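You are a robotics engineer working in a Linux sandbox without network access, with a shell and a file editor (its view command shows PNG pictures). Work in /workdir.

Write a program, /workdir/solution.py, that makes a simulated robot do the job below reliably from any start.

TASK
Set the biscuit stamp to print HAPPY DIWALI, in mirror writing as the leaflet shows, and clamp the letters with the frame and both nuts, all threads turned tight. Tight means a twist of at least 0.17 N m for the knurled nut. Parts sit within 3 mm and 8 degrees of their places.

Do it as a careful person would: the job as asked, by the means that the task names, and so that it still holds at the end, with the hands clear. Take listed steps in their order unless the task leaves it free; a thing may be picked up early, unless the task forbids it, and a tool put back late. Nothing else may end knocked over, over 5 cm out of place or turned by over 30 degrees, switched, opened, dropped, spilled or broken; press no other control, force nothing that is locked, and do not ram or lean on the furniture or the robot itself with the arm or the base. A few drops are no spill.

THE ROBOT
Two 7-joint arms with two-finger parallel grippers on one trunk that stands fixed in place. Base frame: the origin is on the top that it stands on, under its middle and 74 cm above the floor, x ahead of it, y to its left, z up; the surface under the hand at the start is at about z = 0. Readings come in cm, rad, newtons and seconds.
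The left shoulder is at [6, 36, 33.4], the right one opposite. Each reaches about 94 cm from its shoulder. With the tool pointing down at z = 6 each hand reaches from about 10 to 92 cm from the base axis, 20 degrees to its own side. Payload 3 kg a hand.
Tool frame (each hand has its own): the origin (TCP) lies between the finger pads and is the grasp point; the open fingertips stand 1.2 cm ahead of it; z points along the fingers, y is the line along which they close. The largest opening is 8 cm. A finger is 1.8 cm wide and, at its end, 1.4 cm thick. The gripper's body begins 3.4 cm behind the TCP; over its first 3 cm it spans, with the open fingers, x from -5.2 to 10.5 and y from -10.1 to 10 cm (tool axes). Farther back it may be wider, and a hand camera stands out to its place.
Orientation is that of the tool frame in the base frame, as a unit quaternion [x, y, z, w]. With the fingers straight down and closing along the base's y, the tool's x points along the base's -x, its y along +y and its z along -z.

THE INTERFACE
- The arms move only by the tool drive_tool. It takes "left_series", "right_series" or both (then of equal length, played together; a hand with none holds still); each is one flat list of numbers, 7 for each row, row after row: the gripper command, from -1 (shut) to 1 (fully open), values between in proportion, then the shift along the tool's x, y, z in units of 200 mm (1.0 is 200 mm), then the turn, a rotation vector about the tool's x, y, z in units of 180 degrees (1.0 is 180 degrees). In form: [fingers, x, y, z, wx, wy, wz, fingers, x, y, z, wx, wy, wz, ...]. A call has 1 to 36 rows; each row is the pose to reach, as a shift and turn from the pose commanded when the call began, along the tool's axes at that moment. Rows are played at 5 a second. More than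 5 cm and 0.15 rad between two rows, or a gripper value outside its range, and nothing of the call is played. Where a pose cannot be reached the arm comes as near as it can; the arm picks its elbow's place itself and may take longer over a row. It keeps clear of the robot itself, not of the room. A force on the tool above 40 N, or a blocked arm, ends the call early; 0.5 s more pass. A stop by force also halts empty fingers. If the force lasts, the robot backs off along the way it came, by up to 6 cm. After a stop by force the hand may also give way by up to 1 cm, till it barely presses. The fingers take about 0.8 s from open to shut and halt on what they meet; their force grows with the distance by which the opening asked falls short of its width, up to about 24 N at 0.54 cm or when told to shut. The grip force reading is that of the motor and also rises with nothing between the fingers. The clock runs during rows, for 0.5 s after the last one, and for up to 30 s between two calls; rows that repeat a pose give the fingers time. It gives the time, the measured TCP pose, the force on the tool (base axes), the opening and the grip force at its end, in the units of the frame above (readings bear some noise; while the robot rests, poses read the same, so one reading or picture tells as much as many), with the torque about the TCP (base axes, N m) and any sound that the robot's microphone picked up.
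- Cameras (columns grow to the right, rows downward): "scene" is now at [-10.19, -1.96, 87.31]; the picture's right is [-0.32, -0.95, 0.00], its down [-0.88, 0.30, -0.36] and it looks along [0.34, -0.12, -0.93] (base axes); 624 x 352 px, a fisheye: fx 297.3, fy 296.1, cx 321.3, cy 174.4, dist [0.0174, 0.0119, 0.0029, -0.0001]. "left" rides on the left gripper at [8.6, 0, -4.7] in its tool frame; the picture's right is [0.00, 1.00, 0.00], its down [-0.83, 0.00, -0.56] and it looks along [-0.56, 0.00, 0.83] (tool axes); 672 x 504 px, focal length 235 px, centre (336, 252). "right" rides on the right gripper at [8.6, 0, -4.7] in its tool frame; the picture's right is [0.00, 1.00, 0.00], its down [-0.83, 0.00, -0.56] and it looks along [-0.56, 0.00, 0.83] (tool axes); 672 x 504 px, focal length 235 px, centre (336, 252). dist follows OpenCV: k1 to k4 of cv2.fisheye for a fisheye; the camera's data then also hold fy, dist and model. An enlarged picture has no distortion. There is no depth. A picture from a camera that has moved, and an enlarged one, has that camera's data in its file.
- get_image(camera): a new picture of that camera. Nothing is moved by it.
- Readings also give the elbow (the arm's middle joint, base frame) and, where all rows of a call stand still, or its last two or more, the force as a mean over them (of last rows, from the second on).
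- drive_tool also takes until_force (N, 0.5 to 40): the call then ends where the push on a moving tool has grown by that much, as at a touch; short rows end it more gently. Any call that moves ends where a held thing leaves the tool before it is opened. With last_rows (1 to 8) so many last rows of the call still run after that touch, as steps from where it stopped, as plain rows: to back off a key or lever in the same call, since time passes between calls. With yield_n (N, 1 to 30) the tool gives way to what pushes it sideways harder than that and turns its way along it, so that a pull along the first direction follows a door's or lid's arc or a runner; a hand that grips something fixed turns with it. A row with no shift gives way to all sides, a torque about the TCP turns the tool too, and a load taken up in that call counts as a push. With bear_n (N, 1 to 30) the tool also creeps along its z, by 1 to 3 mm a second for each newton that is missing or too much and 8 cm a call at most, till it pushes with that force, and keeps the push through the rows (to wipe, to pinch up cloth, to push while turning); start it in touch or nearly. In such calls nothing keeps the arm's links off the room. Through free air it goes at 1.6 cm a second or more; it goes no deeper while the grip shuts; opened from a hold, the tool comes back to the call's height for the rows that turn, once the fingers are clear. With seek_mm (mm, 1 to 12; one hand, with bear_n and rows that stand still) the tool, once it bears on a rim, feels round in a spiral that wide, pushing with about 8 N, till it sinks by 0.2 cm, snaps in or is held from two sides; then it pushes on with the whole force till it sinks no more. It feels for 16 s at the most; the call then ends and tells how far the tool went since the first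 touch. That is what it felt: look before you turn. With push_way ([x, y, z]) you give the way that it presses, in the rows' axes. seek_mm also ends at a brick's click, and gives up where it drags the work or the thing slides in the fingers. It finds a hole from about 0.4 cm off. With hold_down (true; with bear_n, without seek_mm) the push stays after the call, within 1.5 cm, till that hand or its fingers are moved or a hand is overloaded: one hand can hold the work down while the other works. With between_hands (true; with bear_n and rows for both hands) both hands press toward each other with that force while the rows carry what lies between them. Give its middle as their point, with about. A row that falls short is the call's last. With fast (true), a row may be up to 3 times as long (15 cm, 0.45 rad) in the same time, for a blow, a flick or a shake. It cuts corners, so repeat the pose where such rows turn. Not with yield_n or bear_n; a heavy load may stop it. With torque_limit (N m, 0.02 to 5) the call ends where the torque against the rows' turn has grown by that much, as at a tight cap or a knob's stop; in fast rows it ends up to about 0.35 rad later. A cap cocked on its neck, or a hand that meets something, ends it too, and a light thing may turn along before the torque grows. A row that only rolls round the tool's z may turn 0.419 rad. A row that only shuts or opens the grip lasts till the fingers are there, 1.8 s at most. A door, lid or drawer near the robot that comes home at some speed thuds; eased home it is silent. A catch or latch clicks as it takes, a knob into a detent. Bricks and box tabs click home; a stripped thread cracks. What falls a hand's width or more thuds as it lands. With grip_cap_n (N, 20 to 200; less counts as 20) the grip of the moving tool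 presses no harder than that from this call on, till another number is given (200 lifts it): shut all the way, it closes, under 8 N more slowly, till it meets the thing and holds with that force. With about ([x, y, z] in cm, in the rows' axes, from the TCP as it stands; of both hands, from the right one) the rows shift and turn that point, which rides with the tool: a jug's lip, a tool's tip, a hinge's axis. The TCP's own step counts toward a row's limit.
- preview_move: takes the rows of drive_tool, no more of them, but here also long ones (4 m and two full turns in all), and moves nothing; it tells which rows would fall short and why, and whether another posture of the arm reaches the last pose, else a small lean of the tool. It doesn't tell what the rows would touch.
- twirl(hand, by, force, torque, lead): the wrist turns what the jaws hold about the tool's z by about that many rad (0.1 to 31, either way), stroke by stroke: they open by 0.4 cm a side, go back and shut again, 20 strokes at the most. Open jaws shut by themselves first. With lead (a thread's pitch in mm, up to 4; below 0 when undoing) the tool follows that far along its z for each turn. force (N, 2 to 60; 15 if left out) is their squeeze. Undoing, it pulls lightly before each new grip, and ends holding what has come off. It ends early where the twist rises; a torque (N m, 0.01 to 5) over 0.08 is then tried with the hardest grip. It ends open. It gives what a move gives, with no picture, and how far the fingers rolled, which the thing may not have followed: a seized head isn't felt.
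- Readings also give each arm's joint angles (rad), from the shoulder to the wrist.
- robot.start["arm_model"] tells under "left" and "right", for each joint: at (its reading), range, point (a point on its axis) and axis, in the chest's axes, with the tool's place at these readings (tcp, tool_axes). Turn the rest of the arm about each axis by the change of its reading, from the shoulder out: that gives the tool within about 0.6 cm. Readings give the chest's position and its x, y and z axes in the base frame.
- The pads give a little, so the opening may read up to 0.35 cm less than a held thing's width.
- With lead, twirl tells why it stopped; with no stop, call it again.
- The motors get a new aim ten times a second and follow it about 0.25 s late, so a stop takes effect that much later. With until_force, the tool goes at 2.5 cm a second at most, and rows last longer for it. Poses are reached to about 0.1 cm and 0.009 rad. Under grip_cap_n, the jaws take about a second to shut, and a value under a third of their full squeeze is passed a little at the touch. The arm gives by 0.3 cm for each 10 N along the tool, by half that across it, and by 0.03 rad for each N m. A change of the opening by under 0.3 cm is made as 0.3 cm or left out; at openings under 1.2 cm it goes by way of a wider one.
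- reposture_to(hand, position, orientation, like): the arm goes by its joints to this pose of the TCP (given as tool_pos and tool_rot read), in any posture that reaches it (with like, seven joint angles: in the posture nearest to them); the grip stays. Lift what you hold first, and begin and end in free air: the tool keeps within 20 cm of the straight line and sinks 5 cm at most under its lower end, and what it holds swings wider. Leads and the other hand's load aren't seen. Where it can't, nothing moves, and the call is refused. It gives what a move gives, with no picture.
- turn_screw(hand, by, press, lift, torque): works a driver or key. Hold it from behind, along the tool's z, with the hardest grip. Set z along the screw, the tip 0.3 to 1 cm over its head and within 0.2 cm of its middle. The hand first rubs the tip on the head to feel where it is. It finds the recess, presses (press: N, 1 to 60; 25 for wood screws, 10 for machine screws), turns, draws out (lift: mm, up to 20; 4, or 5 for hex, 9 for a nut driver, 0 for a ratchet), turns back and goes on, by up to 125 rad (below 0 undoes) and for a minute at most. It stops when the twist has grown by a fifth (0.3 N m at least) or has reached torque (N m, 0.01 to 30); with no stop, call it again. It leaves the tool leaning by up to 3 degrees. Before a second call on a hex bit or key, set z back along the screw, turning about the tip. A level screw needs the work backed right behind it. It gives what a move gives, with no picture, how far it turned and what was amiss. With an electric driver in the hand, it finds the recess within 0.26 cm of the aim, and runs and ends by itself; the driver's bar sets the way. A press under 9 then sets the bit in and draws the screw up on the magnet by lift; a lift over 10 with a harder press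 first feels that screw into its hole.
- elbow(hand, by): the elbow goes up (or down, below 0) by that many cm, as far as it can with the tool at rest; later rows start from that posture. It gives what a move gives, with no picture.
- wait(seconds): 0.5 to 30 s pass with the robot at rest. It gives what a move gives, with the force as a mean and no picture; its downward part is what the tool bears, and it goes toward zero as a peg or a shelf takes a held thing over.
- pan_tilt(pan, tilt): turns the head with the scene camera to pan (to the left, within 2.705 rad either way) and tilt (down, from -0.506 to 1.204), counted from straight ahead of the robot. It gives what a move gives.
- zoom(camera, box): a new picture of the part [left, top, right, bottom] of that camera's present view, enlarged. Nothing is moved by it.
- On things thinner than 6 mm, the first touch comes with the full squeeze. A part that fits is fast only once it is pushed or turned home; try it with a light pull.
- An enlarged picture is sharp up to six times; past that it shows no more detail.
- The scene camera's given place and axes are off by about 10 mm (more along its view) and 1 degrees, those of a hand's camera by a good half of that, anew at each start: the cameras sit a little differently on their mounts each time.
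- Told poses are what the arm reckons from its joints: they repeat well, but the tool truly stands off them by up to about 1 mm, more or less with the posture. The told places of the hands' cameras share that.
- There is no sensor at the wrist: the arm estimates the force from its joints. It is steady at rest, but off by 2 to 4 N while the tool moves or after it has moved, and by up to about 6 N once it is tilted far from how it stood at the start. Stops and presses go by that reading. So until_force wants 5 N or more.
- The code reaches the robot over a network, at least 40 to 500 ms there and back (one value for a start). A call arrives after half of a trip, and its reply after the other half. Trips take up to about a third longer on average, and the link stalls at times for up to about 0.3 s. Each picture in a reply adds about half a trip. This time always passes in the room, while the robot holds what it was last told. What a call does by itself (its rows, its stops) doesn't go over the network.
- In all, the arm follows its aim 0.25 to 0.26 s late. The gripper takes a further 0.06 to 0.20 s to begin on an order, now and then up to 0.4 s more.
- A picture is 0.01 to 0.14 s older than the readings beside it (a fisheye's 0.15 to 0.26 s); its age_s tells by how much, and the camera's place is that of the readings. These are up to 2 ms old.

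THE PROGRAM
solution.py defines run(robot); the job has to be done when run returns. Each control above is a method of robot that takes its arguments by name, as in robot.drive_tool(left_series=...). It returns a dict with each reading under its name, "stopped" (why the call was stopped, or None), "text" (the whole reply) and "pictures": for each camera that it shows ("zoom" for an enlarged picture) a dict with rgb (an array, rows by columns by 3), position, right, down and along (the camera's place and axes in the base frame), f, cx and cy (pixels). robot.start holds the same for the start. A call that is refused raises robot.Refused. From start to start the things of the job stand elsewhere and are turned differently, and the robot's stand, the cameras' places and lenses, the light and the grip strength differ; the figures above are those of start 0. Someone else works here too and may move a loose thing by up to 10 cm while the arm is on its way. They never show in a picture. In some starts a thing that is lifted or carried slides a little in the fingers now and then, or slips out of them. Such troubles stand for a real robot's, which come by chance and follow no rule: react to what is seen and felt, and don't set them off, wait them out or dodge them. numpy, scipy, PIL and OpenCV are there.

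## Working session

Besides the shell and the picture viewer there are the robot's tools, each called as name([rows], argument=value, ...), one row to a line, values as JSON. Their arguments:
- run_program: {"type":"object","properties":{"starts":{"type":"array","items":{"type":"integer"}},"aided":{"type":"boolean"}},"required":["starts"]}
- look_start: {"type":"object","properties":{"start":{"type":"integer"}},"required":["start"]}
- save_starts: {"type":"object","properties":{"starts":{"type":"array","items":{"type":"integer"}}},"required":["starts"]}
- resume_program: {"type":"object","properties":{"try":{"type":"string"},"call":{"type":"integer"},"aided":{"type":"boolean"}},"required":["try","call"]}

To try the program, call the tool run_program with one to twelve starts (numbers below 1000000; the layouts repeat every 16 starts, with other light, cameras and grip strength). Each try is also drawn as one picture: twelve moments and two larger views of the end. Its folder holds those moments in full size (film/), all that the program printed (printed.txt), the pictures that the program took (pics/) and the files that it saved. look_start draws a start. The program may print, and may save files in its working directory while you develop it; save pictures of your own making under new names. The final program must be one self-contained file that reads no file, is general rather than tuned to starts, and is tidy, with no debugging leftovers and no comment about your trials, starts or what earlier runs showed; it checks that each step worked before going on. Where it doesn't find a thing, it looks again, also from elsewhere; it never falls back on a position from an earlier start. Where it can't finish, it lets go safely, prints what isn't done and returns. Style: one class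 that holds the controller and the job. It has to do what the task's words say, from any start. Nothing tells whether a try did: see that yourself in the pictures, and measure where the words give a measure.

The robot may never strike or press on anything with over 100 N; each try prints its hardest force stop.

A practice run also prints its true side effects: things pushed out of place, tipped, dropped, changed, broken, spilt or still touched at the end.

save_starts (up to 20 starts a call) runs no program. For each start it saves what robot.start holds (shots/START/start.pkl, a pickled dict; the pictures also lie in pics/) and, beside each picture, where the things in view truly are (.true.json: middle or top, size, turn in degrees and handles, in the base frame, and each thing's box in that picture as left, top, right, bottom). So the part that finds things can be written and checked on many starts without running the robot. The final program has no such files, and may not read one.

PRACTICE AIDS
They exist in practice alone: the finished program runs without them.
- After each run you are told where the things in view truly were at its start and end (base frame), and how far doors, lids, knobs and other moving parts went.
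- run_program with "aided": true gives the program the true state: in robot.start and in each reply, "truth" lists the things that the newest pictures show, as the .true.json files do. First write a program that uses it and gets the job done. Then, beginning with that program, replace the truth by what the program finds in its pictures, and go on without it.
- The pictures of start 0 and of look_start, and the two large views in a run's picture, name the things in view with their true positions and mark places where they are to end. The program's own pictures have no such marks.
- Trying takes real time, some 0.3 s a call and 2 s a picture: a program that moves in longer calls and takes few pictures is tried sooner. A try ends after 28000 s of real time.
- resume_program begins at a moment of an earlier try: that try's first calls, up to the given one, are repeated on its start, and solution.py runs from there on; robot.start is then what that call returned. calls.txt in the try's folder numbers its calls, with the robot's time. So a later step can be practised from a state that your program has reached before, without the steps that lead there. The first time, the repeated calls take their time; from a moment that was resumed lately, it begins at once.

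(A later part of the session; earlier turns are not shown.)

```bash
cd /workdir; cat dev/src/d_vision.py dev/src/e_motion.py
```

```text
# ---------------------------------------------------------------- seeing

# How far the pose of a thing that lies flat may be off its guess: shifts, then turns.
LYING = (0.4, 0.4, 0.02, 0.002, 0.002, 0.08)
SEARCH_SPOTS = list(product((15, 36, 57), (-42, 42, 0, -21, 21), (0,)))


def camera_of(picture):
    axes = Rotation.from_matrix(np.c_[picture["right"], picture["down"], picture["along"]])
    return Record(place=pose(picture["position"], axes.as_rotvec()), f=picture["f"],
                  centre=np.array([picture["cx"], picture["cy"]]) - 0.5,
                  size=picture["rgb"].shape[:2])


def camera_above(camera, middle, half, scale):
    """A camera at the same spot that looks straight down, with scale pixels to the cm."""
    place = pose(camera.place[:3, 3])
    place[:3, :3] = (0, -1, 0), (-1, 0, 0), (0, 0, -1)
    size = (2 * np.broadcast_to(half, 2) * scale).astype(int)
    seen = carry(inverse(place), middle)
    return Record(place=place, f=scale * seen[2], centre=size[::-1] / 2 - scale * seen[:2],
                  size=tuple(size))


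def lens_of(camera):
    return np.array([(camera.f, 0, camera.centre[0]), (0, camera.f, camera.centre[1]), (0, 0, 1)])


def warp(image, camera, onto):
    mapping = lens_of(camera) @ (inverse(camera.place) @ onto.place)[:3, :3]
    return cv2.warpPerspective(image, mapping @ np.linalg.inv(lens_of(onto)), onto.size[::-1],
                               flags=cv2.INTER_LINEAR | cv2.WARP_INVERSE_MAP,
                               borderMode=cv2.BORDER_REPLICATE)


def margins(size):
    """Each pixel's distance from the picture's border."""
    rows, columns = (np.minimum(np.arange(n), np.arange(n)[::-1]) for n in size)
    return np.minimum.outer(rows, columns).astype(np.float32)


def log_colours(rgb):
    return np.log(cv2.GaussianBlur(rgb.astype(np.float32), (0, 0), 0.8) + 6)


def tint_of(logs):
    """The tint of the green table top among these pixels, as red and blue over green."""
    tints = (logs[..., ::2] - logs[..., 1:2]).reshape(-1, 2)
    return np.median(tints[tints.sum(1) < np.percentile(tints.sum(1), 60)], 0)


def view_of(camera, logs, table_tint):
    """A picture as channels that tell the materials from the table, whatever the light."""
    a, b = (logs[..., k] - logs[..., 1] - np.float32(tint) for k, tint in zip((0, 2), table_tint))
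    return Record(**vars(camera), any=logs, red=a + b, teal=-a, yellow=-b, brass=-b - abs(a),
                  wood=np.minimum(a - b, 0.35), dark=-logs[..., 1], hidden=np.zeros(camera.size, np.uint8))


def pixels(camera, seen):
    """Where points given in the camera's own frame appear."""
    return seen[..., :2] / np.maximum(seen[..., 2:], 0.3) * camera.f + camera.centre


def project(camera, points):
    return pixels(camera, carry(inverse(camera.place), points))


def at_height(camera, pixel, z):
    ray = camera.place[:3, :3] @ np.r_[(pixel - camera.centre) / camera.f, 1]
    return camera.place[:3, 3] + ray * (z - camera.place[2, 3]) / min(ray[2], -1e-3)


def sample(image, spots, mode=cv2.INTER_LINEAR):
    return cv2.remap(image, spots.astype(np.float32), None, mode, borderMode=cv2.BORDER_REPLICATE)


def paint(camera, parts, seen):
    """The silhouette of parts whose pose in the camera's frame is seen."""
    mask = np.zeros(camera.size, np.uint8)
    for part in parts:
        corners = carry(seen, part.reshape(-1, 3))
        if corners[:, 2].max() > 0.5:
            hull = cv2.convexHull(np.round(pixels(camera, corners) * 16).astype(np.int32))
            cv2.fillConvexPoly(mask, hull, 1, shift=4)
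    return mask


def hide(view, parts, place, margin):
    mask = paint(view, parts, inverse(view.place) @ place)
    view.hidden |= cv2.dilate(mask, np.ones((2 * margin + 1,) * 2, np.uint8))


def shows(view, point):
    column, row = project(view, point).astype(int)
    return 0 <= row < view.size[0] and 0 <= column < view.size[1] and not view.hidden[row, column]


def edge_field(image):
    """Edges as vectors of the doubled angle, so that dark on light and light on dark agree."""
    image = cv2.GaussianBlur(image.astype(np.float32), (0, 0), 1.0)
    slope = (cv2.Sobel(image, cv2.CV_32F, 1, 0) + 1j * cv2.Sobel(image, cv2.CV_32F, 0, 1)) / 8
    square = np.atleast_3d(slope ** 2).mean(2)
    return np.dstack([square.real, square.imag]).astype(np.float32), abs(square)[..., None]


def match(view, image, parts, places, reach, scale, faint=0.02):
    """Slides each pose up to reach cm and ranks them by how much of the outline is seen."""
    corners = np.vstack([carry(place, np.vstack(parts).reshape(-1, 3)) for place in places])
    z = np.median(corners[:, 2])
    spots = corners + (corners - view.place[:3, 3]) * (corners[:, 2:] - z) / (
        view.place[2, 3] - corners[:, 2:])
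    middle, half = (spots.min(0) + spots.max(0)) / 2, np.ptp(spots, axis=0)[:2] / 2 + 4 / scale
    small, large = (camera_above(view, middle, half + extra, scale) for extra in (0, reach))
    shrink = view.f / np.linalg.norm(middle - view.place[:3, 3]) / scale
    field, strength = edge_field(
        warp(cv2.GaussianBlur(image.astype(np.float32), (0, 0), 0.4 * shrink), view, large))
    clear = warp(margins(view.size) * (view.hidden == 0), view, large)[..., None] > 2
    field = (field * clear / (strength + faint ** 2)).astype(np.float32)
    ranked = []
    for place in places:
        template, strength = edge_field(paint(small, parts, inverse(small.place) @ place))
        _, score, _, spot = cv2.minMaxLoc(cv2.matchTemplate(field, template, cv2.TM_CCORR))
        shift = (small.centre + spot - large.centre)[::-1] / -scale
        ranked.append((score / strength.sum(), level(*shift) @ place))
    return sorted(ranked, key=lambda entry: -entry[0])


def find_edges(view, outline, seen, reach):
    """For the model's points on its silhouette: the normal, the edge found along it, a weight."""
    points = carry(seen, outline.points)
    spots = pixels(view, points)
    along = pixels(view, points + 0.01 * outline.along @ seen[:3, :3].T) - spots
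    along /= np.maximum(np.linalg.norm(along, axis=1, keepdims=True), 1e-9)
    normals = along[:, ::-1] * (1, -1)
    sides = sample(paint(view, outline.parts, seen),
                   spots[:, None] + normals[:, None] * [[-1.8], [1.8]], cv2.INTER_NEAREST)
    normals *= np.where(sides[:, :1] > sides[:, 1:], 1, -1)
    keep = ((sides[:, 0] != sides[:, 1]) & (points[:, 2] > 1)
            & ((spots > 3) & (spots < np.array(view.size[::-1]) - 4)).all(1)
            & (sample(view.hidden, spots[None], cv2.INTER_NEAREST)[0] == 0))
    if outline.facing:
        toward = inverse(seen)[:3, 3] - outline.points
        keep &= (np.cross(outline.along, (0, 0, 1)) * toward).sum(1) > 0.3
    spots, along, normals = spots[keep], along[keep], normals[keep]
    if not keep.any():
        return outline.points[keep], normals, np.zeros(0), np.zeros(0)
    steps = np.arange(-reach - 1, reach + 2.0)
    profile = np.mean([sample(getattr(view, outline.colour),
                              (spots + k * along)[:, None] + normals[:, None] * steps[:, None])
                       for k in (-1.5, 0, 1.5)], 0)
    slope = (profile[:, :-2] - profile[:, 2:]) / 2
    slope = np.sqrt((slope ** 2).mean(2)) if slope.ndim == 3 else np.maximum(slope, 0)
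    best = np.clip((slope * np.exp(-0.5 * (steps[1:-1] / reach) ** 2)).argmax(1), 1, 2 * reach - 1)
    before, peak, after = (slope[np.arange(len(best)), best + k] for k in (-1, 0, 1))
    fine = np.clip(0.5 * (before - after) / np.minimum(before - 2 * peak + after, -1e-6), -1, 1)
    return (outline.points[keep], normals, (spots * normals).sum(1) + steps[best + 1] + fine,
            np.clip((peak - 0.008) / 0.025, 0, 1))


def fit(views, outlines, seen, spread, reaches, start=None):
    """Finds the unknowns of seen(unknowns, view), each zero give or take its spread, that lay
    the outlines on the pictures' edges. Also gives the share of the outlines that then fits."""
    spread = np.asarray(spread, float)
    unknowns = np.zeros(len(spread)) if start is None else start
    for reach in reaches:
        found = [(view, find_edges(view, outline, seen(unknowns, view), reach))
                 for view in views for outline in outlines]
        weights = np.concatenate([edges[3] for _, edges in found])
        if len(weights) < 8:
            return unknowns, 0.0

        def misses(values):
            return np.concatenate([(pixels(view, carry(seen(values, view), points)) * normals).sum(1)
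                                   - edges for view, (points, normals, edges, _) in found])

        miss = misses(unknowns)
        slopes = np.stack([misses(unknowns + nudge) - miss
                           for nudge in np.diag(spread / 100)], 1) * 100
        step, noise = np.zeros(len(spread)), max(0.5, reach / 6)
        for slack in (3, 2, 1, 1, 1):
            trust = weights / (1 + ((miss + slopes @ step) / (slack * noise)) ** 2) / (2 * noise) ** 2
            step = np.linalg.solve(slopes.T @ (slopes * trust[:, None]) + np.eye(len(spread)),
                                   -slopes.T @ (trust * miss) - unknowns / spread)
        unknowns, miss = unknowns + step * spread, miss + slopes @ step
    return unknowns, float(np.mean(weights * (abs(miss) < 1.5)))


def refine(view, outlines, place, spread, reach, pivot=None):
    """Fits one pose, by shifts and turns about the pivot, to edges up to reach cm away."""
    pivot = pose(place[:3, 3]) if pivot is None else pivot

    def moved(values):
        return pivot @ pose(values[:3], values[3:]) @ inverse(pivot) @ place

    widest = reach * view.f / np.linalg.norm(place[:3, 3] - view.place[:3, 3])
    reaches = np.geomspace(max(widest, 4), 3, 5).round().astype(int)
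    values, quality = fit([view], outlines, lambda values, _: inverse(view.place) @ moved(values),
                          spread, reaches)
    return moved(values), quality


def facing(view, outline, place):
    """The pose or its half turn, whichever the outline fits better."""
    return max((place, place @ level(0, 0, 0, np.pi)),
               key=lambda turn: refine(view, [outline], turn, LYING, 0.2)[1])


def blobs(mask, joining):
    """Pixels (column, row) of each patch of the mask, bridging gaps of that many pixels."""
    joined = cv2.dilate(mask.astype(np.uint8), np.ones((joining, joining), np.uint8))
    count, labels = cv2.connectedComponents(joined)
    return [np.c_[columns, rows][labels[rows, columns] == k] for k in range(1, count)]


def letter_templates():
    camera = Record(f=64e3, centre=np.array([79.5, 79.5]), size=(160, 160))
    names = list(product(LETTERS, np.arange(0, 360, 5) * DEG))
    return names, np.array([cv2.resize(
        paint(camera, LETTERS[letter].parts, level(0, 0, 1e3, yaw)).astype(np.float32), (40, 40),
        interpolation=cv2.INTER_AREA) for letter, yaw in names])


TEMPLATE_NAMES, TEMPLATES = letter_templates()
TEMPLATE_PIXEL = 1 / 16


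def read_letter(view, top):
    """The likeliest letters of an upright tile with its top near that point, each with its pose."""
    ticks = np.arange(-24.5, 25) * TEMPLATE_PIXEL
    grid = top + np.stack(np.meshgrid(ticks, ticks, [0]), -1)[:, :, 0]
    patch = np.clip(sample(view.red, project(view, grid)) * 2.5 - 1.1, 0, 1)
    sight = top - view.place[:3, 3]
    flank = 0.26 * sight[:2] / sight[2] / TEMPLATE_PIXEL
    templates = np.max([np.roll(TEMPLATES, np.round(flank * share).astype(int), (2, 1))
                        for share in (0, 0.5, 1)], 0).reshape(-1, 1600)
    windows = np.lib.stride_tricks.sliding_window_view(patch, (40, 40)).reshape(-1, 1600)
    shared = templates @ windows.T
    likeness = shared / ((templates ** 2).sum(1)[:, None] + (windows ** 2).sum(1) - shared)
    readings = {}
    for best in np.argsort(-likeness.max(1)):
        if likeness[best].max() > max(0.55, likeness.max() - 0.1):
            letter, yaw = TEMPLATE_NAMES[best]
            shift = (np.array(divmod(likeness[best].argmax(), 11))[::-1] - 5) * TEMPLATE_PIXEL
            readings.setdefault(letter, (level(*top[:2] + shift, top[2] - TILE_TOP, yaw),
                                         likeness[best].max() - likeness.max()))
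    return readings


def resting_poses(view, kind, pixel, floor):
    """The ways in which a part can lie on that floor with its coloured portion at the pixel."""
    anchor = (0, 0, 2.25 if kind == "tile" else 0.5)
    places = []
    for turn, yaws in RESTS[kind]:
        rest = raised(pose(turn=turn), floor - lowest(kind, pose(turn=turn)))
        for yaw in range(0, yaws, 10):
            place = level(0, 0, 0, yaw * DEG) @ rest
            point = carry(place, anchor)
            places.append(pose(at_height(view, pixel, point[2]) - point) @ place)
    return places


def settle(view, kind, letter, places, reach):
    """The thing that fits best from these guesses. From close by, it may also be found leaning."""
    thing = Record(kind=kind, letter=letter, quality=-1,
                   close=np.linalg.norm(places[0][:3, 3] - view.place[:3, 3]) < 20)
    for place in places:
        place, quality = refine(view, outlines_of(thing), place, LYING, reach)
        quality -= 0.1 * (tilt_of(place) > 1)
        if quality > thing.quality:
            thing.place, thing.quality = place, quality
    if kind == "frame" or thing.close and thing.quality < 0.62:
        spread = (0.4, 0.4, 0.4 if thing.close else 0.02, 0.15, 0.15, 0.1)
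        place, quality = refine(view, outlines_of(thing), thing.place, spread, 2 * reach)
        sunk = lowest(kind, place) < min(lowest(kind, thing.place), POCKET_FLOOR) - 0.2
        if quality > thing.quality + 0.15 and not sunk or kind == "frame":
            thing.place, thing.quality = place, quality
    return thing


# ---------------------------------------------------------------- the robot at work

class Stamper:
    """The controller and the job. A step that goes wrong raises RuntimeError."""

    def __init__(self, robot):
        self.robot = robot
        self.readings = robot.start
        self.arms = []
        for name in HANDS:
            model = robot.start["arm_model"][name]
            arm = Record(name=name, limits=np.array(model["range"]), load=None, opening=8.0,
                         shoulder=np.add(model["point"][1], robot.start["chest position"]),
                         signs=np.resize([np.sign(model["axis"][0][2]), 1], 7), parked=False)
            arm.aim = self.tool(arm)
            self.arms.append(arm)
        self.mounts = {name: np.eye(4) for name in (*HANDS, "scene")}
        self.tints = {}
        self.calibrated = self.inspected = False
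        self.block = self.leaflet = None
        self.trays, self.things, self.seated, self.tight = [], [], [], []
        self.walls = np.array([[0, -52], [68, 52]], float)
        self.cloths = []
        self.bare, self.unseen, self.lost_at = None, [], None
        self.last_plan, self.failed_plans = None, []

    # ------------------------------------------------------------ readings

    def read(self, arm, what):
        return np.array(self.readings[f"{arm.name}_{what}"], float)

    def tool(self, arm):
        return pose(self.read(arm, "tool_pos"),
                    Rotation.from_quat(self.read(arm, "tool_rot")).as_rotvec())

    def joints(self, arm):
        return self.read(arm, "joint angles")

    def width(self, arm):
        return float(self.read(arm, "gripper_width"))

    def other(self, arm):
        return self.arms[arm is self.arms[0]]

    # ------------------------------------------------------------ short moves

    def drive(self, arm, rows, **options):
        """Plays (opening, pose) rows and tells whether the call was stopped."""
        series = []
        for opening, goal in rows:
            series += [opening / 4 - 1, *(inverse(arm.aim) @ goal)[:3, 3] / 20,
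                       *turn_between(arm.aim, goal) / np.pi]
        self.readings = self.robot.drive_tool(
            **{f"{arm.name}_series": [float(value) for value in series]}, **options)
        arm.opening, arm.aim = rows[-1]
        arm.parked = False
        stopped = self.readings["stopped"]
        distance, angle = apart(arm.aim, self.tool(arm))
        if stopped or distance > 0.6 or angle > 0.05:
            arm.aim = self.tool(arm)
            if not stopped:
                raise RuntimeError(f"the {arm.name} hand fell short of its aim")
        self.check_load(arm)
        return bool(stopped)

    def check_load(self, arm):
        if arm.load and self.width(arm) < 0.3:
            name, arm.load, self.lost_at = name_of(arm.load), None, self.tool(arm)[:3, 3]
            raise RuntimeError(f"the {name} slipped out of the {arm.name} hand")

    def line(self, arm, goal, opening, step):
        distance, angle = apart(arm.aim, goal)
        count = int(min(max(distance / step, angle / 0.1), 32)) + 1
        shift, turn = goal[:3, 3] - arm.aim[:3, 3], turn_between(arm.aim, goal)
        opening = arm.opening if opening is None else opening
        return [(opening, pose(shift * k / count) @ arm.aim @ pose(turn=turn * k / count))
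                for k in range(1, count + 1)]

    def move(self, arm, goal, opening=None, step=1.5, rest=1):
        rows = self.line(arm, goal, opening, step)
        if self.drive(arm, rows + rows[-1:] * rest):
            raise RuntimeError(f"the {arm.name} hand was stopped: {self.readings['stopped']}")

    def feel(self, arm, goal, step=0.45, force=7.0, near=0.15):
        """Goes toward the goal and tells whether it met something before it was near. The force
        reading is rough while the arm moves, so a touch counts only once it repeats."""
        left = np.inf
        while self.drive(arm, self.line(arm, goal, None, step), until_force=force):
            before, left = left, apart(self.tool(arm), goal)[0]
            note("stop", left, self.read(arm, "force"), self.readings["stopped"][:60])
            if left < near or left > before - 0.1:
                return left >= near
        return False

    def set_fingers(self, arm, opening):
        self.drive(arm, [(opening, arm.aim)])

    def true_up(self, arm, goal):
        """The aim that brings the tool to the goal, given how it now misses its aim."""
        miss = arm.aim[:3, 3] - self.tool(arm)[:3, 3]
        return pose(miss) @ goal @ pose(turn=turn_between(self.tool(arm), arm.aim))

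    # ------------------------------------------------------------ obstacles

    def body_balls(self, arm, joints=None):
        frames = link_frames(arm, self.joints(arm) if joints is None else joints)
        return np.vstack([*arm_balls(arm, frames), *riding(frames[-1], rough_hand_balls(arm.opening))])

    def tall_obstacles(self):
        (_, right), (front, left) = self.walls
        found = [boxes(np.eye(4), [slab(50, 150, 0, 150, x=front + 50),
                                   slab(150, 50, 0, 150, y=right - 50),
                                   slab(150, 50, 0, 150, y=left + 50), TABLE]),
                 boxes(np.eye(4), MAST, 1), boxes(np.eye(4), MAST_FOOT, 4.5), *self.cloths]
        if self.leaflet is not None:
            found += [boxes(self.leaflet @ leaf, [LEAF]) for leaf in LEAVES]
        return np.vstack(found)

    def low_obstacles(self, without=()):
        found = [boxes(level(*arm.shoulder[:2]), parts, rounding) for arm in self.arms
                 for parts, rounding in ((ARM_POST, 7), (ARM_FOOT, 2))] + [boxes(np.eye(4), KEEP_OUT)]
        found += [boxes(tray.place, tray.solids) for tray in self.trays]
        if self.block is not None:
            found.append(boxes(self.block, BLOCK_SOLIDS))
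        for thing in self.things:
            if not among(thing, without):
                found.append(boxes(thing.place, SOLIDS[thing.kind]))
        found += [boxes(self.block @ seat.place, SOLIDS[seat.kind]) for seat in self.seated]
        return np.vstack(found)

    def obstacles(self, without=()):
        return np.vstack([self.tall_obstacles(), self.low_obstacles(without)])

    def room_for_hand(self, tools, opening, obstacles):
        balls = hand_balls(opening)
        return gap(np.array([carry_balls(tool, balls) for tool in tools]), obstacles, 1.5)

    def room_for_arm(self, arm, joints, obstacles, beside, opening=None):
        """Room around the links in each posture; with an opening, around the hand as well."""
        frames = link_frames(arm, joints)
        hand = rough_hand_balls(opening or 3.0)
        if arm.load and opening is not None:
            hand = np.vstack([hand, carry_balls(arm.load.held, OUTSIDES[arm.load.kind])])
        hand = riding(frames[-1], hand)
        links = arm_balls(arm, frames, range(1, 6))
        whole = np.concatenate([links, hand], 1)
        room = np.minimum(gap(links if opening is None else whole, obstacles),
                          gap(whole, ball_boxes(beside)))
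        outer = np.concatenate([arm_balls(arm, frames, (3,)) - (0, 0, 0, 1.5),
                                arm_balls(arm, frames, (4, 5)), hand], 1)[:, :, None]
        inner = arm_balls(arm, frames, (0, 1))[:, None]
        own = np.linalg.norm(outer[..., :3] - inner[..., :3], axis=3) - outer[..., 3] - inner[..., 3]
        return np.minimum(room, own.min((1, 2)) - 3)

    # ------------------------------------------------------------ long moves

    def posture(self, arm, stops, obstacles, beside=None):
        """The best postures in which the tool can go through these poses, or None."""
        if beside is None:
            beside = self.body_balls(self.other(arm), self.other(arm).rest)
        chain, cost = [], 0.03 * max(-stops[0][1, 3] * np.sign(arm.shoulder[1]), 0)
        cost += 1.5 * sum(plan.arm is arm and alike(plan.stops[0], stops[0], 2, 0.3)
                          for plan in self.failed_plans)
        for stop in stops:
            joints = solve_arm(arm, stop)
            if not len(joints):
                return None
            if not chain:
                chain.append(joints[np.argsort(awkwardness(arm, joints))[:160:2]])
                cost += 0.08 * abs(chain[0] - self.joints(arm)).sum(1)
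            else:
                roll = turn_between(tool_of(arm, chain[-1][0]), stop)[2] * arm.signs[6]
                steps = abs(chain[-1][:, None] + np.eye(7)[6] * roll - joints) * (0.3, 1, 0.3, 1, 1, 1, 2)
                chain.append(joints[steps.sum(2).argmin(1)])
                cost += np.where(steps.max(2).min(1) < 0.45, 0, np.inf)
            room = self.room_for_arm(arm, chain[-1], obstacles, beside)
            elbow = link_frames(arm, chain[-1])[2][1][:, 1]
            to_wall = np.minimum(elbow - self.walls[0, 1], self.walls[1, 1] - elbow)
            strain = awkwardness(arm, chain[-1]) + 0.3 * (3 - room) + 0.1 * np.maximum(22 - to_wall, 0)
            cost += np.where(room > 1.0, strain, np.inf) / len(stops)
            if not np.isfinite(cost).any():
                return None
        return Record(arm=arm, stops=stops, joints=np.array(chain)[:, cost.argmin()], cost=cost.min())

    def leg_is_free(self, arm, one, two, room_in):
        """Whether a straight line of the joints is clear. Near its ends it may be as tight as they are."""
        share = np.linspace(0, 1, 8 + int(abs(two - one).max() * 14))[:, None]
        joints = one + share * (two - one)
        path = link_frames(arm, joints)[-1][1]
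        if (np.linalg.norm(path - path[0] - share * (path[-1] - path[0]), axis=1).max() > 17
                or path[:, 2].min() < min(path[0, 2], path[-1, 2]) - 4):
            return False
        room = room_in(joints)
        needed = np.min([room[end] - 0.2 + 0.25 * np.linalg.norm(path - path[end], axis=1)
                         for end in (0, -1)], 0)
        return (room >= np.minimum(needed, 1.8)).all()

    def route(self, arm, goal, refused):
        """Postures to pass on the way to the goal: the shortest way over a growing, random road map."""
        room_in = partial(self.room_for_arm, arm, obstacles=self.obstacles(), opening=self.width(arm),
                          beside=self.body_balls(self.other(arm)))
        nodes, free, chance = [self.joints(arm), goal], {}, np.random.default_rng(len(refused))
        for spread in np.linspace(2, 14, 16):
            fringe, reached = [(0.0, 0.0, [0])], set()
            while fringe:
                _, cost, path = heappop(fringe)
                last, leg = path[-1], tuple(path[-2:])
                if last in reached:
                    continue
                if last and leg not in free:
                    free[leg] = (tuple(nodes[leg[0]].round(1)), tuple(nodes[last])) not in refused and (
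                        self.leg_is_free(arm, nodes[leg[0]], nodes[last], room_in))
                if last and not free[leg]:
                    continue
                if last == 1:
                    return [nodes[k] for k in path[1:]]
                reached.add(last)
                for k in set(range(len(nodes))) - reached:
                    far = cost + 1 + abs(nodes[k] - nodes[last]).max()
                    heappush(fringe, (far + abs(nodes[k] - goal).max(), far, path + [k]))
            for one, two in product((nodes[0], goal), (nodes[0], goal) * 2 + (arm.rest,) * 2):
                guess = one + chance.random() * (two - one)
                shift = chance.normal((0, 0, 7), (spread, spread, 4))
                joints = solve_arm(arm, pose(shift) @ tool_of(arm, guess))
                joints = joints[np.argsort(abs(joints - guess).sum(1) + awkwardness(arm, joints))[:1]]
                if len(joints) and room_in(joints)[0] > 1.8:
                    nodes.append(joints[0])
        raise RuntimeError(f"no free way for the {arm.name} arm")

    def follow(self, arm, one, two, insist):
        """Goes along a straight line of the joints and tells whether that worked. The robot won't
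        swing as near to its own body as it will drive, so a refused stretch is halved, then driven."""
        tool = tool_of(arm, two)
        try:
            self.readings = self.robot.reposture_to(
                hand=arm.name, position=tool[:3, 3].tolist(), like=two.tolist(),
                orientation=Rotation.from_matrix(tool[:3, :3]).as_quat().tolist())
        except self.robot.Refused:
            if not insist:
                return False
            if abs(two - one).max() > 0.2:
                half = (one + two) / 2
                return self.follow(arm, one, half, True) and self.follow(arm, half, two, True)
            self.move(arm, tool, rest=0)
            note("driven", self.joints(arm) - two)
            return abs(self.joints(arm) - two).max() < 0.4
        arm.aim, arm.parked = self.tool(arm) if self.readings["stopped"] else tool, False
        self.check_load(arm)
        if self.readings["stopped"]:
            raise RuntimeError(f"the {arm.name} arm was stopped: {self.readings['stopped']}")
        return True

    def swing(self, arm, goal):
        refused = set()
        for _ in range(6):
            for joints in self.route(arm, goal, refused):
                start = self.joints(arm)
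                if not self.follow(arm, start, joints, insist=bool(refused)):
                    refused.add((tuple(start.round(1)), tuple(joints)))
                    break
            else:
                return
        raise RuntimeError(f"the {arm.name} arm can't get there")

    def park(self, arm):
        if not arm.parked:
            self.swing(arm, arm.rest)
            arm.parked = True

    def travel(self, plan):
        """Brings the planned arm to its first stop, with the other arm out of the way."""
        self.park(self.other(plan.arm))
        self.last_plan = plan
        self.swing(plan.arm, plan.joints[0])

    def rise(self):
        """Takes both hands straight up and back, before anything is known of the table."""
        for arm in self.arms:
            rest = level(42, arm.shoulder[1], 50) @ fingers_down(np.pi)
            joints = solve_arm(arm, rest)
            arm.rest = joints[awkwardness(arm, joints).argmin()]
            self.move(arm, raised(arm.aim, max(38 - arm.aim[2, 3], 0)), step=4, rest=0)
            self.move(arm, level(40, *arm.aim[1:3, 3]) @ pose(turn=turn_between(np.eye(4), arm.aim)),
                      step=4, rest=0)
        for arm in self.arms:
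            self.park(arm)
```

```bash
cd /workdir; cat dev/src/f_perceive.py; cat dev/build.py; cat dev/hook.py; which pyflakes flake8 pylint black; python -c "import pyflakes" 
```

```text
    # ------------------------------------------------------------ pictures

    def scene_view(self):
        """The whole table from above, pieced together from enlarged views of the head camera."""
        for arm in self.arms:
            self.park(arm)
        whole = self.robot.get_image(camera="scene")["pictures"]["scene"]
        head = camera_of(whole)
        head.place = self.mounts["scene"] @ head.place
        above = camera_above(head, (39, 0, 0), (38, 60), 14)
        total, weight = 0, 1e-6
        for x, y in product((18, 48), (39, 13, -13, -39)):
            seen = carry(inverse(head.place), (x, y, 0))
            off_axis = np.hypot(*seen[:2])
            spot = head.centre + head.f * np.arctan2(off_axis, seen[2]) * seen[:2] / off_axis
            corner = np.clip(spot - 54, 0, np.array(head.size[::-1]) - 108).astype(int).tolist()
            picture = self.robot.zoom(camera="scene", box=corner + [k + 108 for k in corner])
            camera = camera_of(picture["pictures"]["zoom"])
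            camera.place = self.mounts["scene"] @ camera.place
            share = warp(margins(camera.size), camera, above)[..., None]
            total = total + share * warp(log_colours(picture["pictures"]["zoom"]["rgb"]), camera, above)
            weight = weight + share
        logs, covered = (total / weight).astype(np.float32), weight[..., 0] > 3
        view = view_of(above, logs, self.tints.setdefault("scene", tint_of(logs[covered])))
        view.hidden |= ~covered
        hide(view, MAST[2:] + [disc(5, 0, 5)], np.eye(4), 4)
        for arm in self.arms:
            hide(view, ARM_POST + ARM_FOOT, level(*arm.shoulder[:2]), 1)
            for *point, radius in self.body_balls(arm):
                size = radius * view.f / (view.place[2, 3] - point[2])
                cv2.circle(view.hidden, project(view, point).astype(int).tolist(), int(size), 1, -1)
        return view

    def hand_view(self, arm, point, span):
        """A picture from the hand, enlarged to show span cm to each side of the point."""
        seen = carry(inverse(self.tool(arm) @ HAND_CAMERA @ self.mounts[arm.name]), point)
        half = HAND_PICTURE / 2 / np.clip(HAND_PICTURE[1] / 2 / HAND_FOCUS * seen[2] / span, 1, 5)
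        spot = np.clip(HAND_PICTURE / 2 + HAND_FOCUS * seen[:2] / seen[2], half, HAND_PICTURE - half)
        box = np.r_[spot - half, spot + half].round().astype(int).tolist()
        picture = self.robot.zoom(camera=arm.name, box=box)["pictures"]["zoom"]
        camera, logs = camera_of(picture), log_colours(picture["rgb"])
        camera.place = camera.place @ self.mounts[arm.name]
        if arm.name not in self.tints:
            spots = project(camera, self.bare)
            spots = spots[((spots > 0) & (spots < camera.size[::-1])).all(1)]
            self.tints[arm.name] = tint_of(sample(logs, spots[None]))
        view = view_of(camera, logs, self.tints[arm.name])
        hide(view, finger_parts(self.width(arm)), self.tool(arm), int(view.f / 70))
        if self.leaflet is not None:
            hide(view, [carry(leaf, slab(21.4, 0.3, 0, 12)) for leaf in LEAVES], self.leaflet, 3)
        return view

    def vantage(self, arms, point, yaws, distance):
        """Takes a hand to where its camera looks at the point; gives that arm, or None."""
        obstacles, plans = self.obstacles(), []
        for arm, yaw, pitch in product(arms, yaws, (0, 20 * DEG)):
            tool = fingers_down(yaw * DEG, pitch)
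            tool[:3, 3] = point - carry(tool @ HAND_CAMERA, (0, 0, distance))
            if self.room_for_hand([tool], 8, obstacles)[0] > 1:
                plans.append(self.posture(arm, [tool], obstacles))
        plan = cheapest(plans)
        if plan:
            self.travel(plan)
            self.move(plan.arm, plan.stops[0], 7.0)
            return plan.arm

    def calibrate(self, arm):
        """Finds how the hand's camera sits, from views of the block."""
        views, block = [], self.block
        self.mounts[arm.name] = np.eye(4)
        for yaw, aside in ((90, 0), (180, 5), (180, -5), (270, 0)):
            middle = carry(block, (0, 0, BLOCK_TOP))
            if self.vantage([arm], middle + (0, aside, 0), [yaw], 17):
                views.append(self.hand_view(arm, middle, 12))

        def seen(values, view):
            return inverse(view.place @ pose(values[:3], values[3:6])) @ block @ pose(
                values[6:9], values[9:])

        if len(views) < 3:
            raise RuntimeError(f"the {arm.name} hand can't look at the block")
        spread = (0.5, 0.5, 0.5, 0.015, 0.015, 0.015, 1.5, 1.5, 0.01, 0.001, 0.001, 0.03)
        values, _ = fit(views, [ROUGH_BLOCK_OUTLINE], seen, spread, (70, 50, 40, 30, 16, 8))
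        values, quality = fit(views, [BLOCK_OUTLINE, POCKET_OUTLINE], seen, spread, (6, 4, 3, 3), values)
        note("calibrate", arm.name, values, quality)
        if quality < 0.6:
            raise RuntimeError(f"the block doesn't show where expected to the {arm.name} hand")
        self.mounts[arm.name] = pose(values[:3], values[3:6])
        self.block = block @ pose(values[6:9], values[9:])

    def calibrate_head(self, view, block_seen):
        """Corrects the head camera by the block, which the hands have measured."""
        error = self.block @ inverse(block_seen)
        if apart(self.block, block_seen)[0] < 4:
            place = error @ view.place
            values, _ = fit([view], [BLOCK_OUTLINE], lambda values, _: inverse(
                place @ pose(values[:3], values[3:])) @ self.block, (1, 1, 1.5, 0.015, 0.015, 0.015),
                            (8, 4, 3))
            self.mounts["scene"] = (place @ pose(values[:3], values[3:]) @ inverse(view.place)
                                    @ self.mounts["scene"])

    # ------------------------------------------------------------ finding things

    def find_large(self, view, image, outline, near, yaws, least):
        places = [level(*near, 0, yaw * DEG) for yaw in yaws]
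        score, place = match(view, image, outline.parts, places, (28, 48), 2.5)[0]
        return refine(view, [outline], place, LYING, 1.2)[0] if score > least else None

    def find_furnishings(self, view):
        """Finds the walls, the leaflet, the trays, the block and the cloth in a scene view."""
        table = (abs(view.red) < 0.1) & (view.teal > -0.3) & (view.hidden == 0)
        rows, columns = np.flatnonzero(table.mean(1) > 0.2), np.flatnonzero(table.mean(0) > 0.1)
        self.walls = np.array([at_height(view, np.array(pixel), 0)[:2] for pixel in (
            (columns[-1] - 14, rows[-1]), (columns[0], rows[0] + 14))])
        self.bare = np.array([at_height(view, pixel[::-1] * 20, 0)
                              for pixel in np.argwhere(table[::20, ::20])])
        self.leaflet = self.find_large(view, view.red, LEAFLET_OUTLINE, (58, 0),
                                       range(-126, -53, 2), 0.15)
        if self.leaflet is not None:
            hide(view, LEAFLET_PARTS, self.leaflet, 3)
        self.trays, rest = [], Record(**{**vars(view), "hidden": view.hidden.copy()})
        for tray in TRAYS:
            place = self.find_large(rest, view.red, tray.outline, (36, 0), range(-180, 0, 3), 0.35)
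            if place is not None:
                hide(rest, tray.solids, place, 8)
                self.trays.append(Record(**vars(tray), place=facing(view, RAIL_OUTLINE, place)))
        wood = (view.teal < -0.2) & (view.yellow > 0.2)
        block = self.find_large(view, wood, BLOCK_OUTLINE, (36, 0), range(-180, 0, 3), 0.5)
        if block is None:
            raise RuntimeError("the stamp block isn't to be seen")
        if not self.seated:
            block = facing(view, POCKET_OUTLINE, block)
        elif apart(block, self.block)[1] > np.pi / 2:
            block = block @ level(0, 0, 0, np.pi)
        self.block = block
        checks = (wood & (view.red < 0.25) & (view.brass < 0.2) & (view.hidden == 0)
                  & (paint(view, [slab(10, 6, 0, 5)], inverse(view.place) @ block) == 0))
        checks = cv2.morphologyEx(checks.astype(np.uint8), cv2.MORPH_OPEN, np.ones((5, 5), np.uint8))
        self.cloths = []
        for blob in blobs(checks, 70):
            ring = np.float32([at_height(view, pixel, 1.5)[:2] for pixel in cv2.convexHull(blob)[:, 0]])
            middle, size, angle = cv2.minAreaRect(ring)
            if cv2.contourArea(ring) > 30 and (middle < self.walls[1] - 3).all():
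                self.cloths.append(boxes(level(*middle, 0, angle * DEG),
                                         [slab(size[0] / 2 + 1, size[1] / 2 + 1, -5, 6)], 4))

    def floor_under(self, point):
        if (abs(carry(inverse(self.block), point)[:2]) < (8.8, 4.6)).all():
            return BLOCK_TOP
        return TRAY_FLOOR * any((abs(carry(inverse(tray.place), point)[:2]) < tray.half).all()
                                for tray in self.trays)

    def on_floor(self, view, pixel, height):
        """The point at this pixel that is that far above whatever lies beneath it."""
        for floor in (BLOCK_TOP, TRAY_FLOOR, 0):
            point = at_height(view, pixel, floor + height)
            if self.floor_under(point) >= floor:
                break
        return point

    def identify(self, view, kind, mask, pixel):
        """The part of that kind whose colour shows at the pixel, or None."""
        if kind == "frame":
            point = self.on_floor(view, pixel, 0.9)
            ranked = match(view, mask, SOLIDS[kind],
                           [level(*point, yaw * DEG) for yaw in range(0, 180, 4)], 5, 4)
            thing = settle(view, kind, None, [ranked[0][1]], 0.6)
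            return thing if thing.quality > 0.5 else None
        choices = []
        if kind == "tile":
            top = self.on_floor(view, pixel, TILE_TOP)
            for letter, (place, doubt) in read_letter(view, top).items():
                choices.append(settle(view, kind, letter, [place], 0.15))
                choices[-1].quality += 2 * doubt
            if any(thing.quality > 0.62 for thing in choices):
                return max(choices, key=lambda thing: thing.quality)
        places = resting_poses(view, kind, pixel, self.floor_under(self.on_floor(view, pixel, 0.8)))
        ranked = match(view, mask if kind == "nut" else view.any, OUTLINES[kind][0].parts,
                       places, 0.6, 12)
        upright = next(place for _, place in ranked if tilt_of(place) < 0.1)
        choices.append(settle(view, kind, None, [upright] + [place for _, place in ranked[:4]], 0.2))
        thing = max(choices, key=lambda thing: thing.quality + 0.1 * bool(thing.letter))
        return thing if thing.quality > 0.3 else None

    def find_things(self, view, wanted):
        """The tiles, the nuts and the frame that the view shows at wanted points."""
        found, scale = [], view.f / view.place[2, 3]
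        for kind, mask, least, most in (("tile", view.red > 0.62, 0.04, 2.5),
                                        ("nut", view.brass > 0.2, 1.2, 12),
                                        ("frame", view.teal > 0.22, 15, 200)):
            for blob in blobs(mask & (view.hidden == 0), int(scale * (0.15 if kind == "nut" else 0.5))):
                pixel = (blob.min(0) + blob.max(0)) / 2
                point = self.on_floor(view, pixel, 1.5)
                sides = [at_height(view, pixel + step, point[2]) - point for step in np.eye(2)]
                if least < len(blob) * np.linalg.norm(np.cross(*sides)) < most and wanted(point):
                    found.append(self.identify(view, kind, mask, pixel))
        return [thing for thing in found if thing]

    def hide_seated(self, view):
        margin = int(0.2 * view.f / np.linalg.norm(view.place[:3, 3] - self.block[:3, 3]))
        for seat in self.seated:
            hide(view, SOLIDS[seat.kind], self.block @ seat.place, margin)
            if seat.kind == "nut":
                hide(view, SOLIDS["nut"], raised(self.block @ seat.place, NUT_HOME - NUT_START), margin)

    def update_things(self, view, wanted):
        """Brings the list of loose things up to date for the wanted points of the view."""
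        self.hide_seated(view)
        found, kept = self.find_things(view, wanted), []
        for thing in self.things:
            if wanted(middle_of(thing)) and shows(view, middle_of(thing)):
                again = settle(view, thing.kind, thing.letter, [thing.place], 0.4)
                again.quality -= 0.1
                found += [again] * int(again.quality > 0.5)
            else:
                kept.append(thing)
        self.things = []
        for thing in sorted(found, key=lambda thing: -thing.quality - 0.2 * bool(thing.letter)) + kept:
            large = thing.kind == "frame"
            if not any(np.linalg.norm((middle_of(thing) - middle_of(known))[:2]) < (20 if large else 1.35)
                       for known in self.things if (known.kind == "frame") == large):
                self.things.append(thing)

    def survey(self):
        view = self.scene_view()
        self.unseen = [spot for spot in SEARCH_SPOTS if not shows(view, spot)]
        self.find_furnishings(view)
        self.update_things(view, lambda point: ((point[:2] > self.walls[0] + 1)
                                                & (point[:2] < self.walls[1] - 1)).all())
        note("survey", self)
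        return view

    def look_around(self, arm, point, span):
        view = self.hand_view(arm, point, span)
        for tray in self.trays:
            rim = carry(tray.place, tray.outline.points)
            near = np.linalg.norm(rim - point, axis=1) < 9
            if near.sum() > 20:
                stretch = Record(**{**vars(tray.outline), "points": tray.outline.points[near],
                                    "along": tray.outline.along[near]})
                place, quality = refine(view, [stretch], tray.place,
                                        (0.2, 0.2, 0.001, 0.001, 0.001, 0.005), 0.4)
                note("tray", place[:2, 3] - tray.place[:2, 3], quality)
                tray.place = place if quality > 0.4 else tray.place
        self.update_things(view, lambda spot: np.linalg.norm((spot - point)[:2]) < span)
        note("look", self, arm, point, span)

    def search(self, kind, enough):
        """Looks with the hands until enough() holds: first where a part was lost and at parts
        that were only seen from afar, then over the whole table, from two sides."""
        spots = sorted(SEARCH_SPOTS, key=lambda spot: spot not in self.unseen)
        if self.lost_at is not None:
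            first = (*self.lost_at[:2], 0)
            spots = [first] + sorted(spots, key=lambda spot: np.linalg.norm(np.subtract(spot, first)))
        doubtful = sorted((thing for thing in self.things if thing.kind == kind and not thing.close),
                          key=lambda thing: thing.quality)
        tours = [(middle_of(thing), 0, 15) for thing in doubtful[:3]] + [
            (spot, side, 25) for group in (spots[:3], spots[3:]) for side in (0, 1) for spot in group]
        for spot, side, distance in tours:
            spot = np.array(spot, float)
            yaws = np.array((0, 45, 90, 315)) * np.sign(spot[1] or 1) * -1 + 180 * side
            arm = self.vantage(self.arms, spot, yaws, distance) or self.vantage(
                self.arms, spot, yaws + 180, distance)
            if arm:
                self.look_around(arm, spot, 0.6 * distance)
                if enough():
                    return

    def locate_block(self, arm, point):
        """Measures the block anew with the hand's camera; gives the view."""
        view = self.hand_view(arm, point, 9)
        bare = Record(**{**vars(view), "hidden": view.hidden.copy()})
        self.hide_seated(bare)
        if arm.load:
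            hide(bare, SOLIDS[arm.load.kind], self.tool(arm) @ arm.load.held, int(view.f / 50))
        rough, _ = refine(bare, [ROUGH_BLOCK_OUTLINE], self.block, LYING, 1.2)
        block, quality = max((refine(bare, [BLOCK_OUTLINE, POCKET_OUTLINE],
                                     level(*guess[:2, 3], 0, yaw_of(guess)),
                                     (0.2, 0.2, 0.03, 0.002, 0.002, 0.02), 0.15)
                              for guess in (self.block, rough)), key=lambda entry: entry[1])
        note("block", self, block, quality)
        if quality < 0.5:
            raise RuntimeError("the block isn't where it was")
        self.block = block
        return view

    def measure_load(self, arm):
        """Measures how the part sits in the fingers. It may well have slid, but hardly turned."""
        load, tool = arm.load, self.tool(arm)
        expected = tool @ load.held
        view = self.hand_view(arm, carry(expected, (0, 0, 0.6)), 9 if load.kind == "frame" else 2.5)
        outlines, spread = outlines_of(load), (0.08, 0.05, 0.04, 0.01, 0.03, 0.02)
        if load.kind == "nut":
            view.hidden[:] = 0
            outlines, spread = HELD_NUT, (0.3, 0.1, 0.3, 0.01, 0.03, 0.02)
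        best, quality = refine(view, outlines, expected, spread, 0.3, tool)
        for down, pitch in product((-0.4, 0, 0.4, 0.8), (0, 0.2, -0.2)) if quality < 0.75 else ():
            guess = tool @ pose((0, 0, down), (0, pitch, 0)) @ load.held
            place, other = refine(view, outlines, guess, (0.25, 0.1, 0.25, 0.01, 0.04, 0.02), 0.4, tool)
            other -= 1.5 * apart(place, expected)[1]
            if other > quality:
                best, quality = place, other
        note("load", self, arm, inverse(tool) @ best, 0, quality)
        if quality < 0.4:
            raise RuntimeError(f"the {name_of(load)} doesn't sit well in the fingers")
        load.held = inverse(tool) @ best

    def seen_offset(self, view, seat):
        """How far above its seat a part appears to be, or None if it doesn't show there."""
        outlines = [LETTERS[seat.letter]] if seat.letter else OUTLINES[seat.kind]
        tries = [refine(view, outlines, raised(self.block @ seat.place, up),
                        (0.03, 0.03, 0.3, 0.005, 0.005, 0.02), 0.25) for up in (0, -0.6, 0.6)]
        place, quality = max(tries, key=lambda entry: entry[1])
        note("seen", name_of(seat), (inverse(self.block @ seat.place) @ place)[:3, 3], quality)
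        return (inverse(self.block @ seat.place) @ place)[2, 3] if quality > 0.4 else None

    def in_place(self, view, seat):
        offset = self.seen_offset(view, seat)
        return offset is not None and offset < 0.25
"""python dev/build.py [hook.py ...]  -> /workdir/solution.py ; with 'lib' writes dev/lib.py only"""
import glob,sys,os
here=os.path.dirname(os.path.abspath(__file__))
text=''.join(open(f).read() for f in sorted(glob.glob(here+'/src/*.py')))
open(here+'/lib.py','w').write(text)
if 'lib' not in sys.argv:
    for h in sys.argv[1:]: text+='\n\n'+open(h).read()
    open(here+'/../solution.py','w').write(text)
# ---- dev hook
import pickle, time, traceback, base64, zlib
np.set_printoptions(precision=2, suppress=True, linewidth=200)
RESUME = None
STATES = {}
TW = []
TRACE = False
class Spy:
    def __init__(s, robot):
        s.r = robot; s.start = robot.start; s.Refused = robot.Refused; s.n = 0; s.truth = []; s.t = 0; s.pics = 0
    def __getattr__(s, name):
        f = getattr(s.r, name)
        def g(**k):
            s.n += 1
            try:
                out = f(**k)
            except s.Refused as e:
                say('REFUSED', name, str(e)[:300]); raise
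            if out.get('truth'): s.truth = out['truth']
            if 'time_s' in out: s.t = out['time_s']
            if out.get('pictures'): s.pics += 1
            if name == 'reposture_to' and out.get('stopped'): say('STOP', out['text'][:300])
            if name == 'drive_tool' and ('short' in out['text'] or (out.get('stopped') and 'until_force' not in k and 'torque_limit' not in k)): say('TEXT', ' '.join(l for l in out['text'].split('\n') if not l.startswith(('left_', 'right_', 'chest', 'head', 'time_s', 'truth')))[:400])
            return out
        return g
SPY = None
import builtins
LOG = open('log.txt', 'w')
def say(*a):
    builtins.print(f'[{SPY.n} {SPY.t:.0f}s]', *a, file=LOG, flush=True)
def print(*a):
    say('!!', *a); builtins.print(*a)
def truth_of(thing, place=None):
    place = thing.place if place is None else place
    key = {'tile': 'tile', 'nut': 'nut', 'frame': 'teal'}[thing.kind]
    mid = middle_of(Record(kind=thing.kind, place=place))
    c = [t for t in SPY.truth if key in t['name']]
    if not c: return ''
    t = min(c, key=lambda t: np.linalg.norm(np.subtract(t['centre'], mid)))
    if np.linalg.norm(np.subtract(t['centre'], mid)) > 2.5: return ' NOTRUTH'
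    dy = (np.degrees(yaw_of(place)) - t['yaw'] + 90) % 180 - 90
    nm = t['name'].split()[1].upper() if thing.kind == 'tile' else ''
    return f" err{mid - t['centre']}" + (f'{dy:.0f}' if thing.kind != 'nut' else '') + (f' IS {nm}' if nm != (thing.letter or '') else '')
def brief(t):
    return f"{t.letter or t.kind}{middle_of(t)}{np.degrees(yaw_of(t.place)):.0f}" + (f' tilt{np.degrees(tilt_of(t.place)):.0f}' if tilt_of(t.place) > .06 else '') + f" q{getattr(t, 'quality', 0):.2f}"
def block_truth(b):
    t = [t for t in SPY.truth if 'block' in t['name']]
    return f"err{b[:2, 3] - t[0]['centre'][:2]}{np.degrees(yaw_of(b)) - t[0]['yaw']:.1f}" if t else ''
def note(what, *a):
    if what == 'calibrate': say(what, a[0], a[1][:3], a[1][3:6] * 100, a[1][6:9], a[1][9:] * 100, round(a[2], 2))
    elif what == 'survey':
        c = a[0]; say(what, c.block[:2, 3], block_truth(c.block), '; '.join(brief(t) for t in c.things))
    elif what == 'look':
        c, arm, p, span = a
        say(what, arm.name, '; '.join(brief(t) + truth_of(t) for t in c.things if np.linalg.norm((middle_of(t) - p)[:2]) < span))
    elif what == 'block':
        c, b, q = a; say(what, (b - c.block)[:3, 3], f'{np.degrees(yaw_of(b) - yaw_of(c.block)):.2f} q{q:.2f}', block_truth(b))
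    elif what == 'load':
        c, arm, held, first, q = a
        say(what, (held - arm.load.held)[:3, 3], np.degrees(turn_between(arm.load.held, held)), f'q{first:.2f} {q:.2f}', truth_of(arm.load, c.tool(arm) @ held))
    elif what == 'plan':
        p = a[1]
        say(what, p and f"{p.arm.name} {brief(p.grip.thing)} cost{p.cost:.1f} pitch{np.degrees(np.arcsin(p.grip.tool[2, 0])):.0f} yaw{np.degrees(yaw_of(p.grip.tool)):.0f} open{p.grip.opening:.1f} {'direct' if p.direct else 'STAGE'} {'at hand' if p.grip.at_hand else ''}")
    elif what == 'touch':
        c, arm, goal = a; say('TOUCH', (c.tool(arm) - goal)[:3, 3], c.read(arm, 'force'))
    elif what == 'grip':
        c, arm, g = a; say(what, c.width(arm), round(g.width, 2), c.readings[arm.name + '_gripper_force'], (c.tool(arm) - g.tool)[:3, 3], c.read(arm, 'force'))
    elif what == 'insert':
        c, arm, off, h, goal = a; say(what, off, f'h{h:.2f}', (c.tool(arm) - goal)[:3, 3], c.read(arm, 'force'), bool(c.readings['stopped']))
    elif what == 'twist':
        c, arm, t = a; TW.append(f"{t:.2f}/{turn_between(c.tool(arm), arm.aim)[2] / 0.03:.2f}")
    elif what == 'stroke':
        c, arm, t = a
        tr = ''
        if TRACE:
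            SPY.get_image(camera=arm.name)
            tr = ' '.join(f"{x['centre'][:2]}{x['yaw']:.0f}" for x in SPY.truth if 'nut' in x['name'] or 'block' in x['name'])
        say(what, *TW, f'after {t:.2f}', tr); TW.clear()
    elif what == 'step':
        c = a[0]; say('=====', a[1], f'cpu{time.process_time():.0f} pics{SPY.pics}')
        STATES[SPY.n] = pickle.dumps((SPY.n, dump_state(c)))
    else: say(what, *[np.round(x, 2) if isinstance(x, (float, np.floating)) else x for x in a])
def dump_state(c):
    d = {k: v for k, v in vars(c).items() if k != 'robot'}
    d['readings'] = {k: v for k, v in c.readings.items() if k not in ('pictures', 'truth', 'arm_model')}
    seats = TILE_SEATS + [FRAME_SEAT] + NUT_SEATS
    for k in ('seated', 'tight'): d[k] = [[s is x for s in seats].index(True) for x in d[k]]
    return d
VIEWS = {}
_hand_view, _scene_view = Stamper.hand_view, Stamper.scene_view
def hand_view(c, arm, point, span):
    view = _hand_view(c, arm, point, span)
    VIEWS[SPY.n] = pickle.dumps((SPY.pics, dump_state(c), arm.name, point, span, SPY.truth))
    return view
def scene_view(c):
    view = _scene_view(c)
    VIEWS[SPY.n] = pickle.dumps((SPY.pics - 8, dump_state(c), 'scene', None, None, SPY.truth))
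    return view
Stamper.hand_view, Stamper.scene_view = hand_view, scene_view
def run(robot):
    global SPY
    SPY = Spy(robot)
    try:
        if RESUME:
            SPY.n, d = min((pickle.loads(zlib.decompress(base64.b64decode(r))) for r in RESUME), key=lambda e: sum(abs(np.subtract(e[1]['readings'][k], robot.start[k])).sum() for k in ('left_tool_pos', 'right_tool_pos', 'time_s')))
            c = Stamper.__new__(Stamper); vars(c).update(last_plan=None, failed_plans=[]); vars(c).update(d); vars(c).setdefault('cloths', [np.c_[d['cloth'], np.zeros(len(d['cloth']))]] if 'cloth' in d else []); c.robot = SPY; c.readings = robot.start
            seats = TILE_SEATS + [FRAME_SEAT] + NUT_SEATS
            c.seated = [seats[k] for k in c.seated]; c.tight = [seats[k] for k in c.tight]
            c.readings = SPY.wait(seconds=0.5)
            Stamper.rise = lambda s: None
        else:
            c = Stamper(SPY)
        globals().get('job', Stamper.work)(c)
    except Exception:
        print(traceback.format_exc())
    pickle.dump((STATES, VIEWS), open('dev.pkl', 'wb'))
    say('END', f'cpu{time.process_time():.0f} pics{SPY.pics}')which: no pyflakes in (/usr/local/sbin:/usr/local/bin:/usr/sbin:/usr/bin:/sbin:/bin)
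which: no flake8 in (/usr/local/sbin:/usr/local/bin:/usr/sbin:/usr/bin:/sbin:/bin)
which: no pylint in (/usr/local/sbin:/usr/local/bin:/usr/sbin:/usr/bin:/sbin:/bin)
which: no black in (/usr/local/sbin:/usr/local/bin:/usr/sbin:/usr/bin:/sbin:/bin)
Traceback (most recent call last):
  File "<string>", line 1, in <module>
    import pyflakes
ModuleNotFoundError: No module named 'pyflakes'
```

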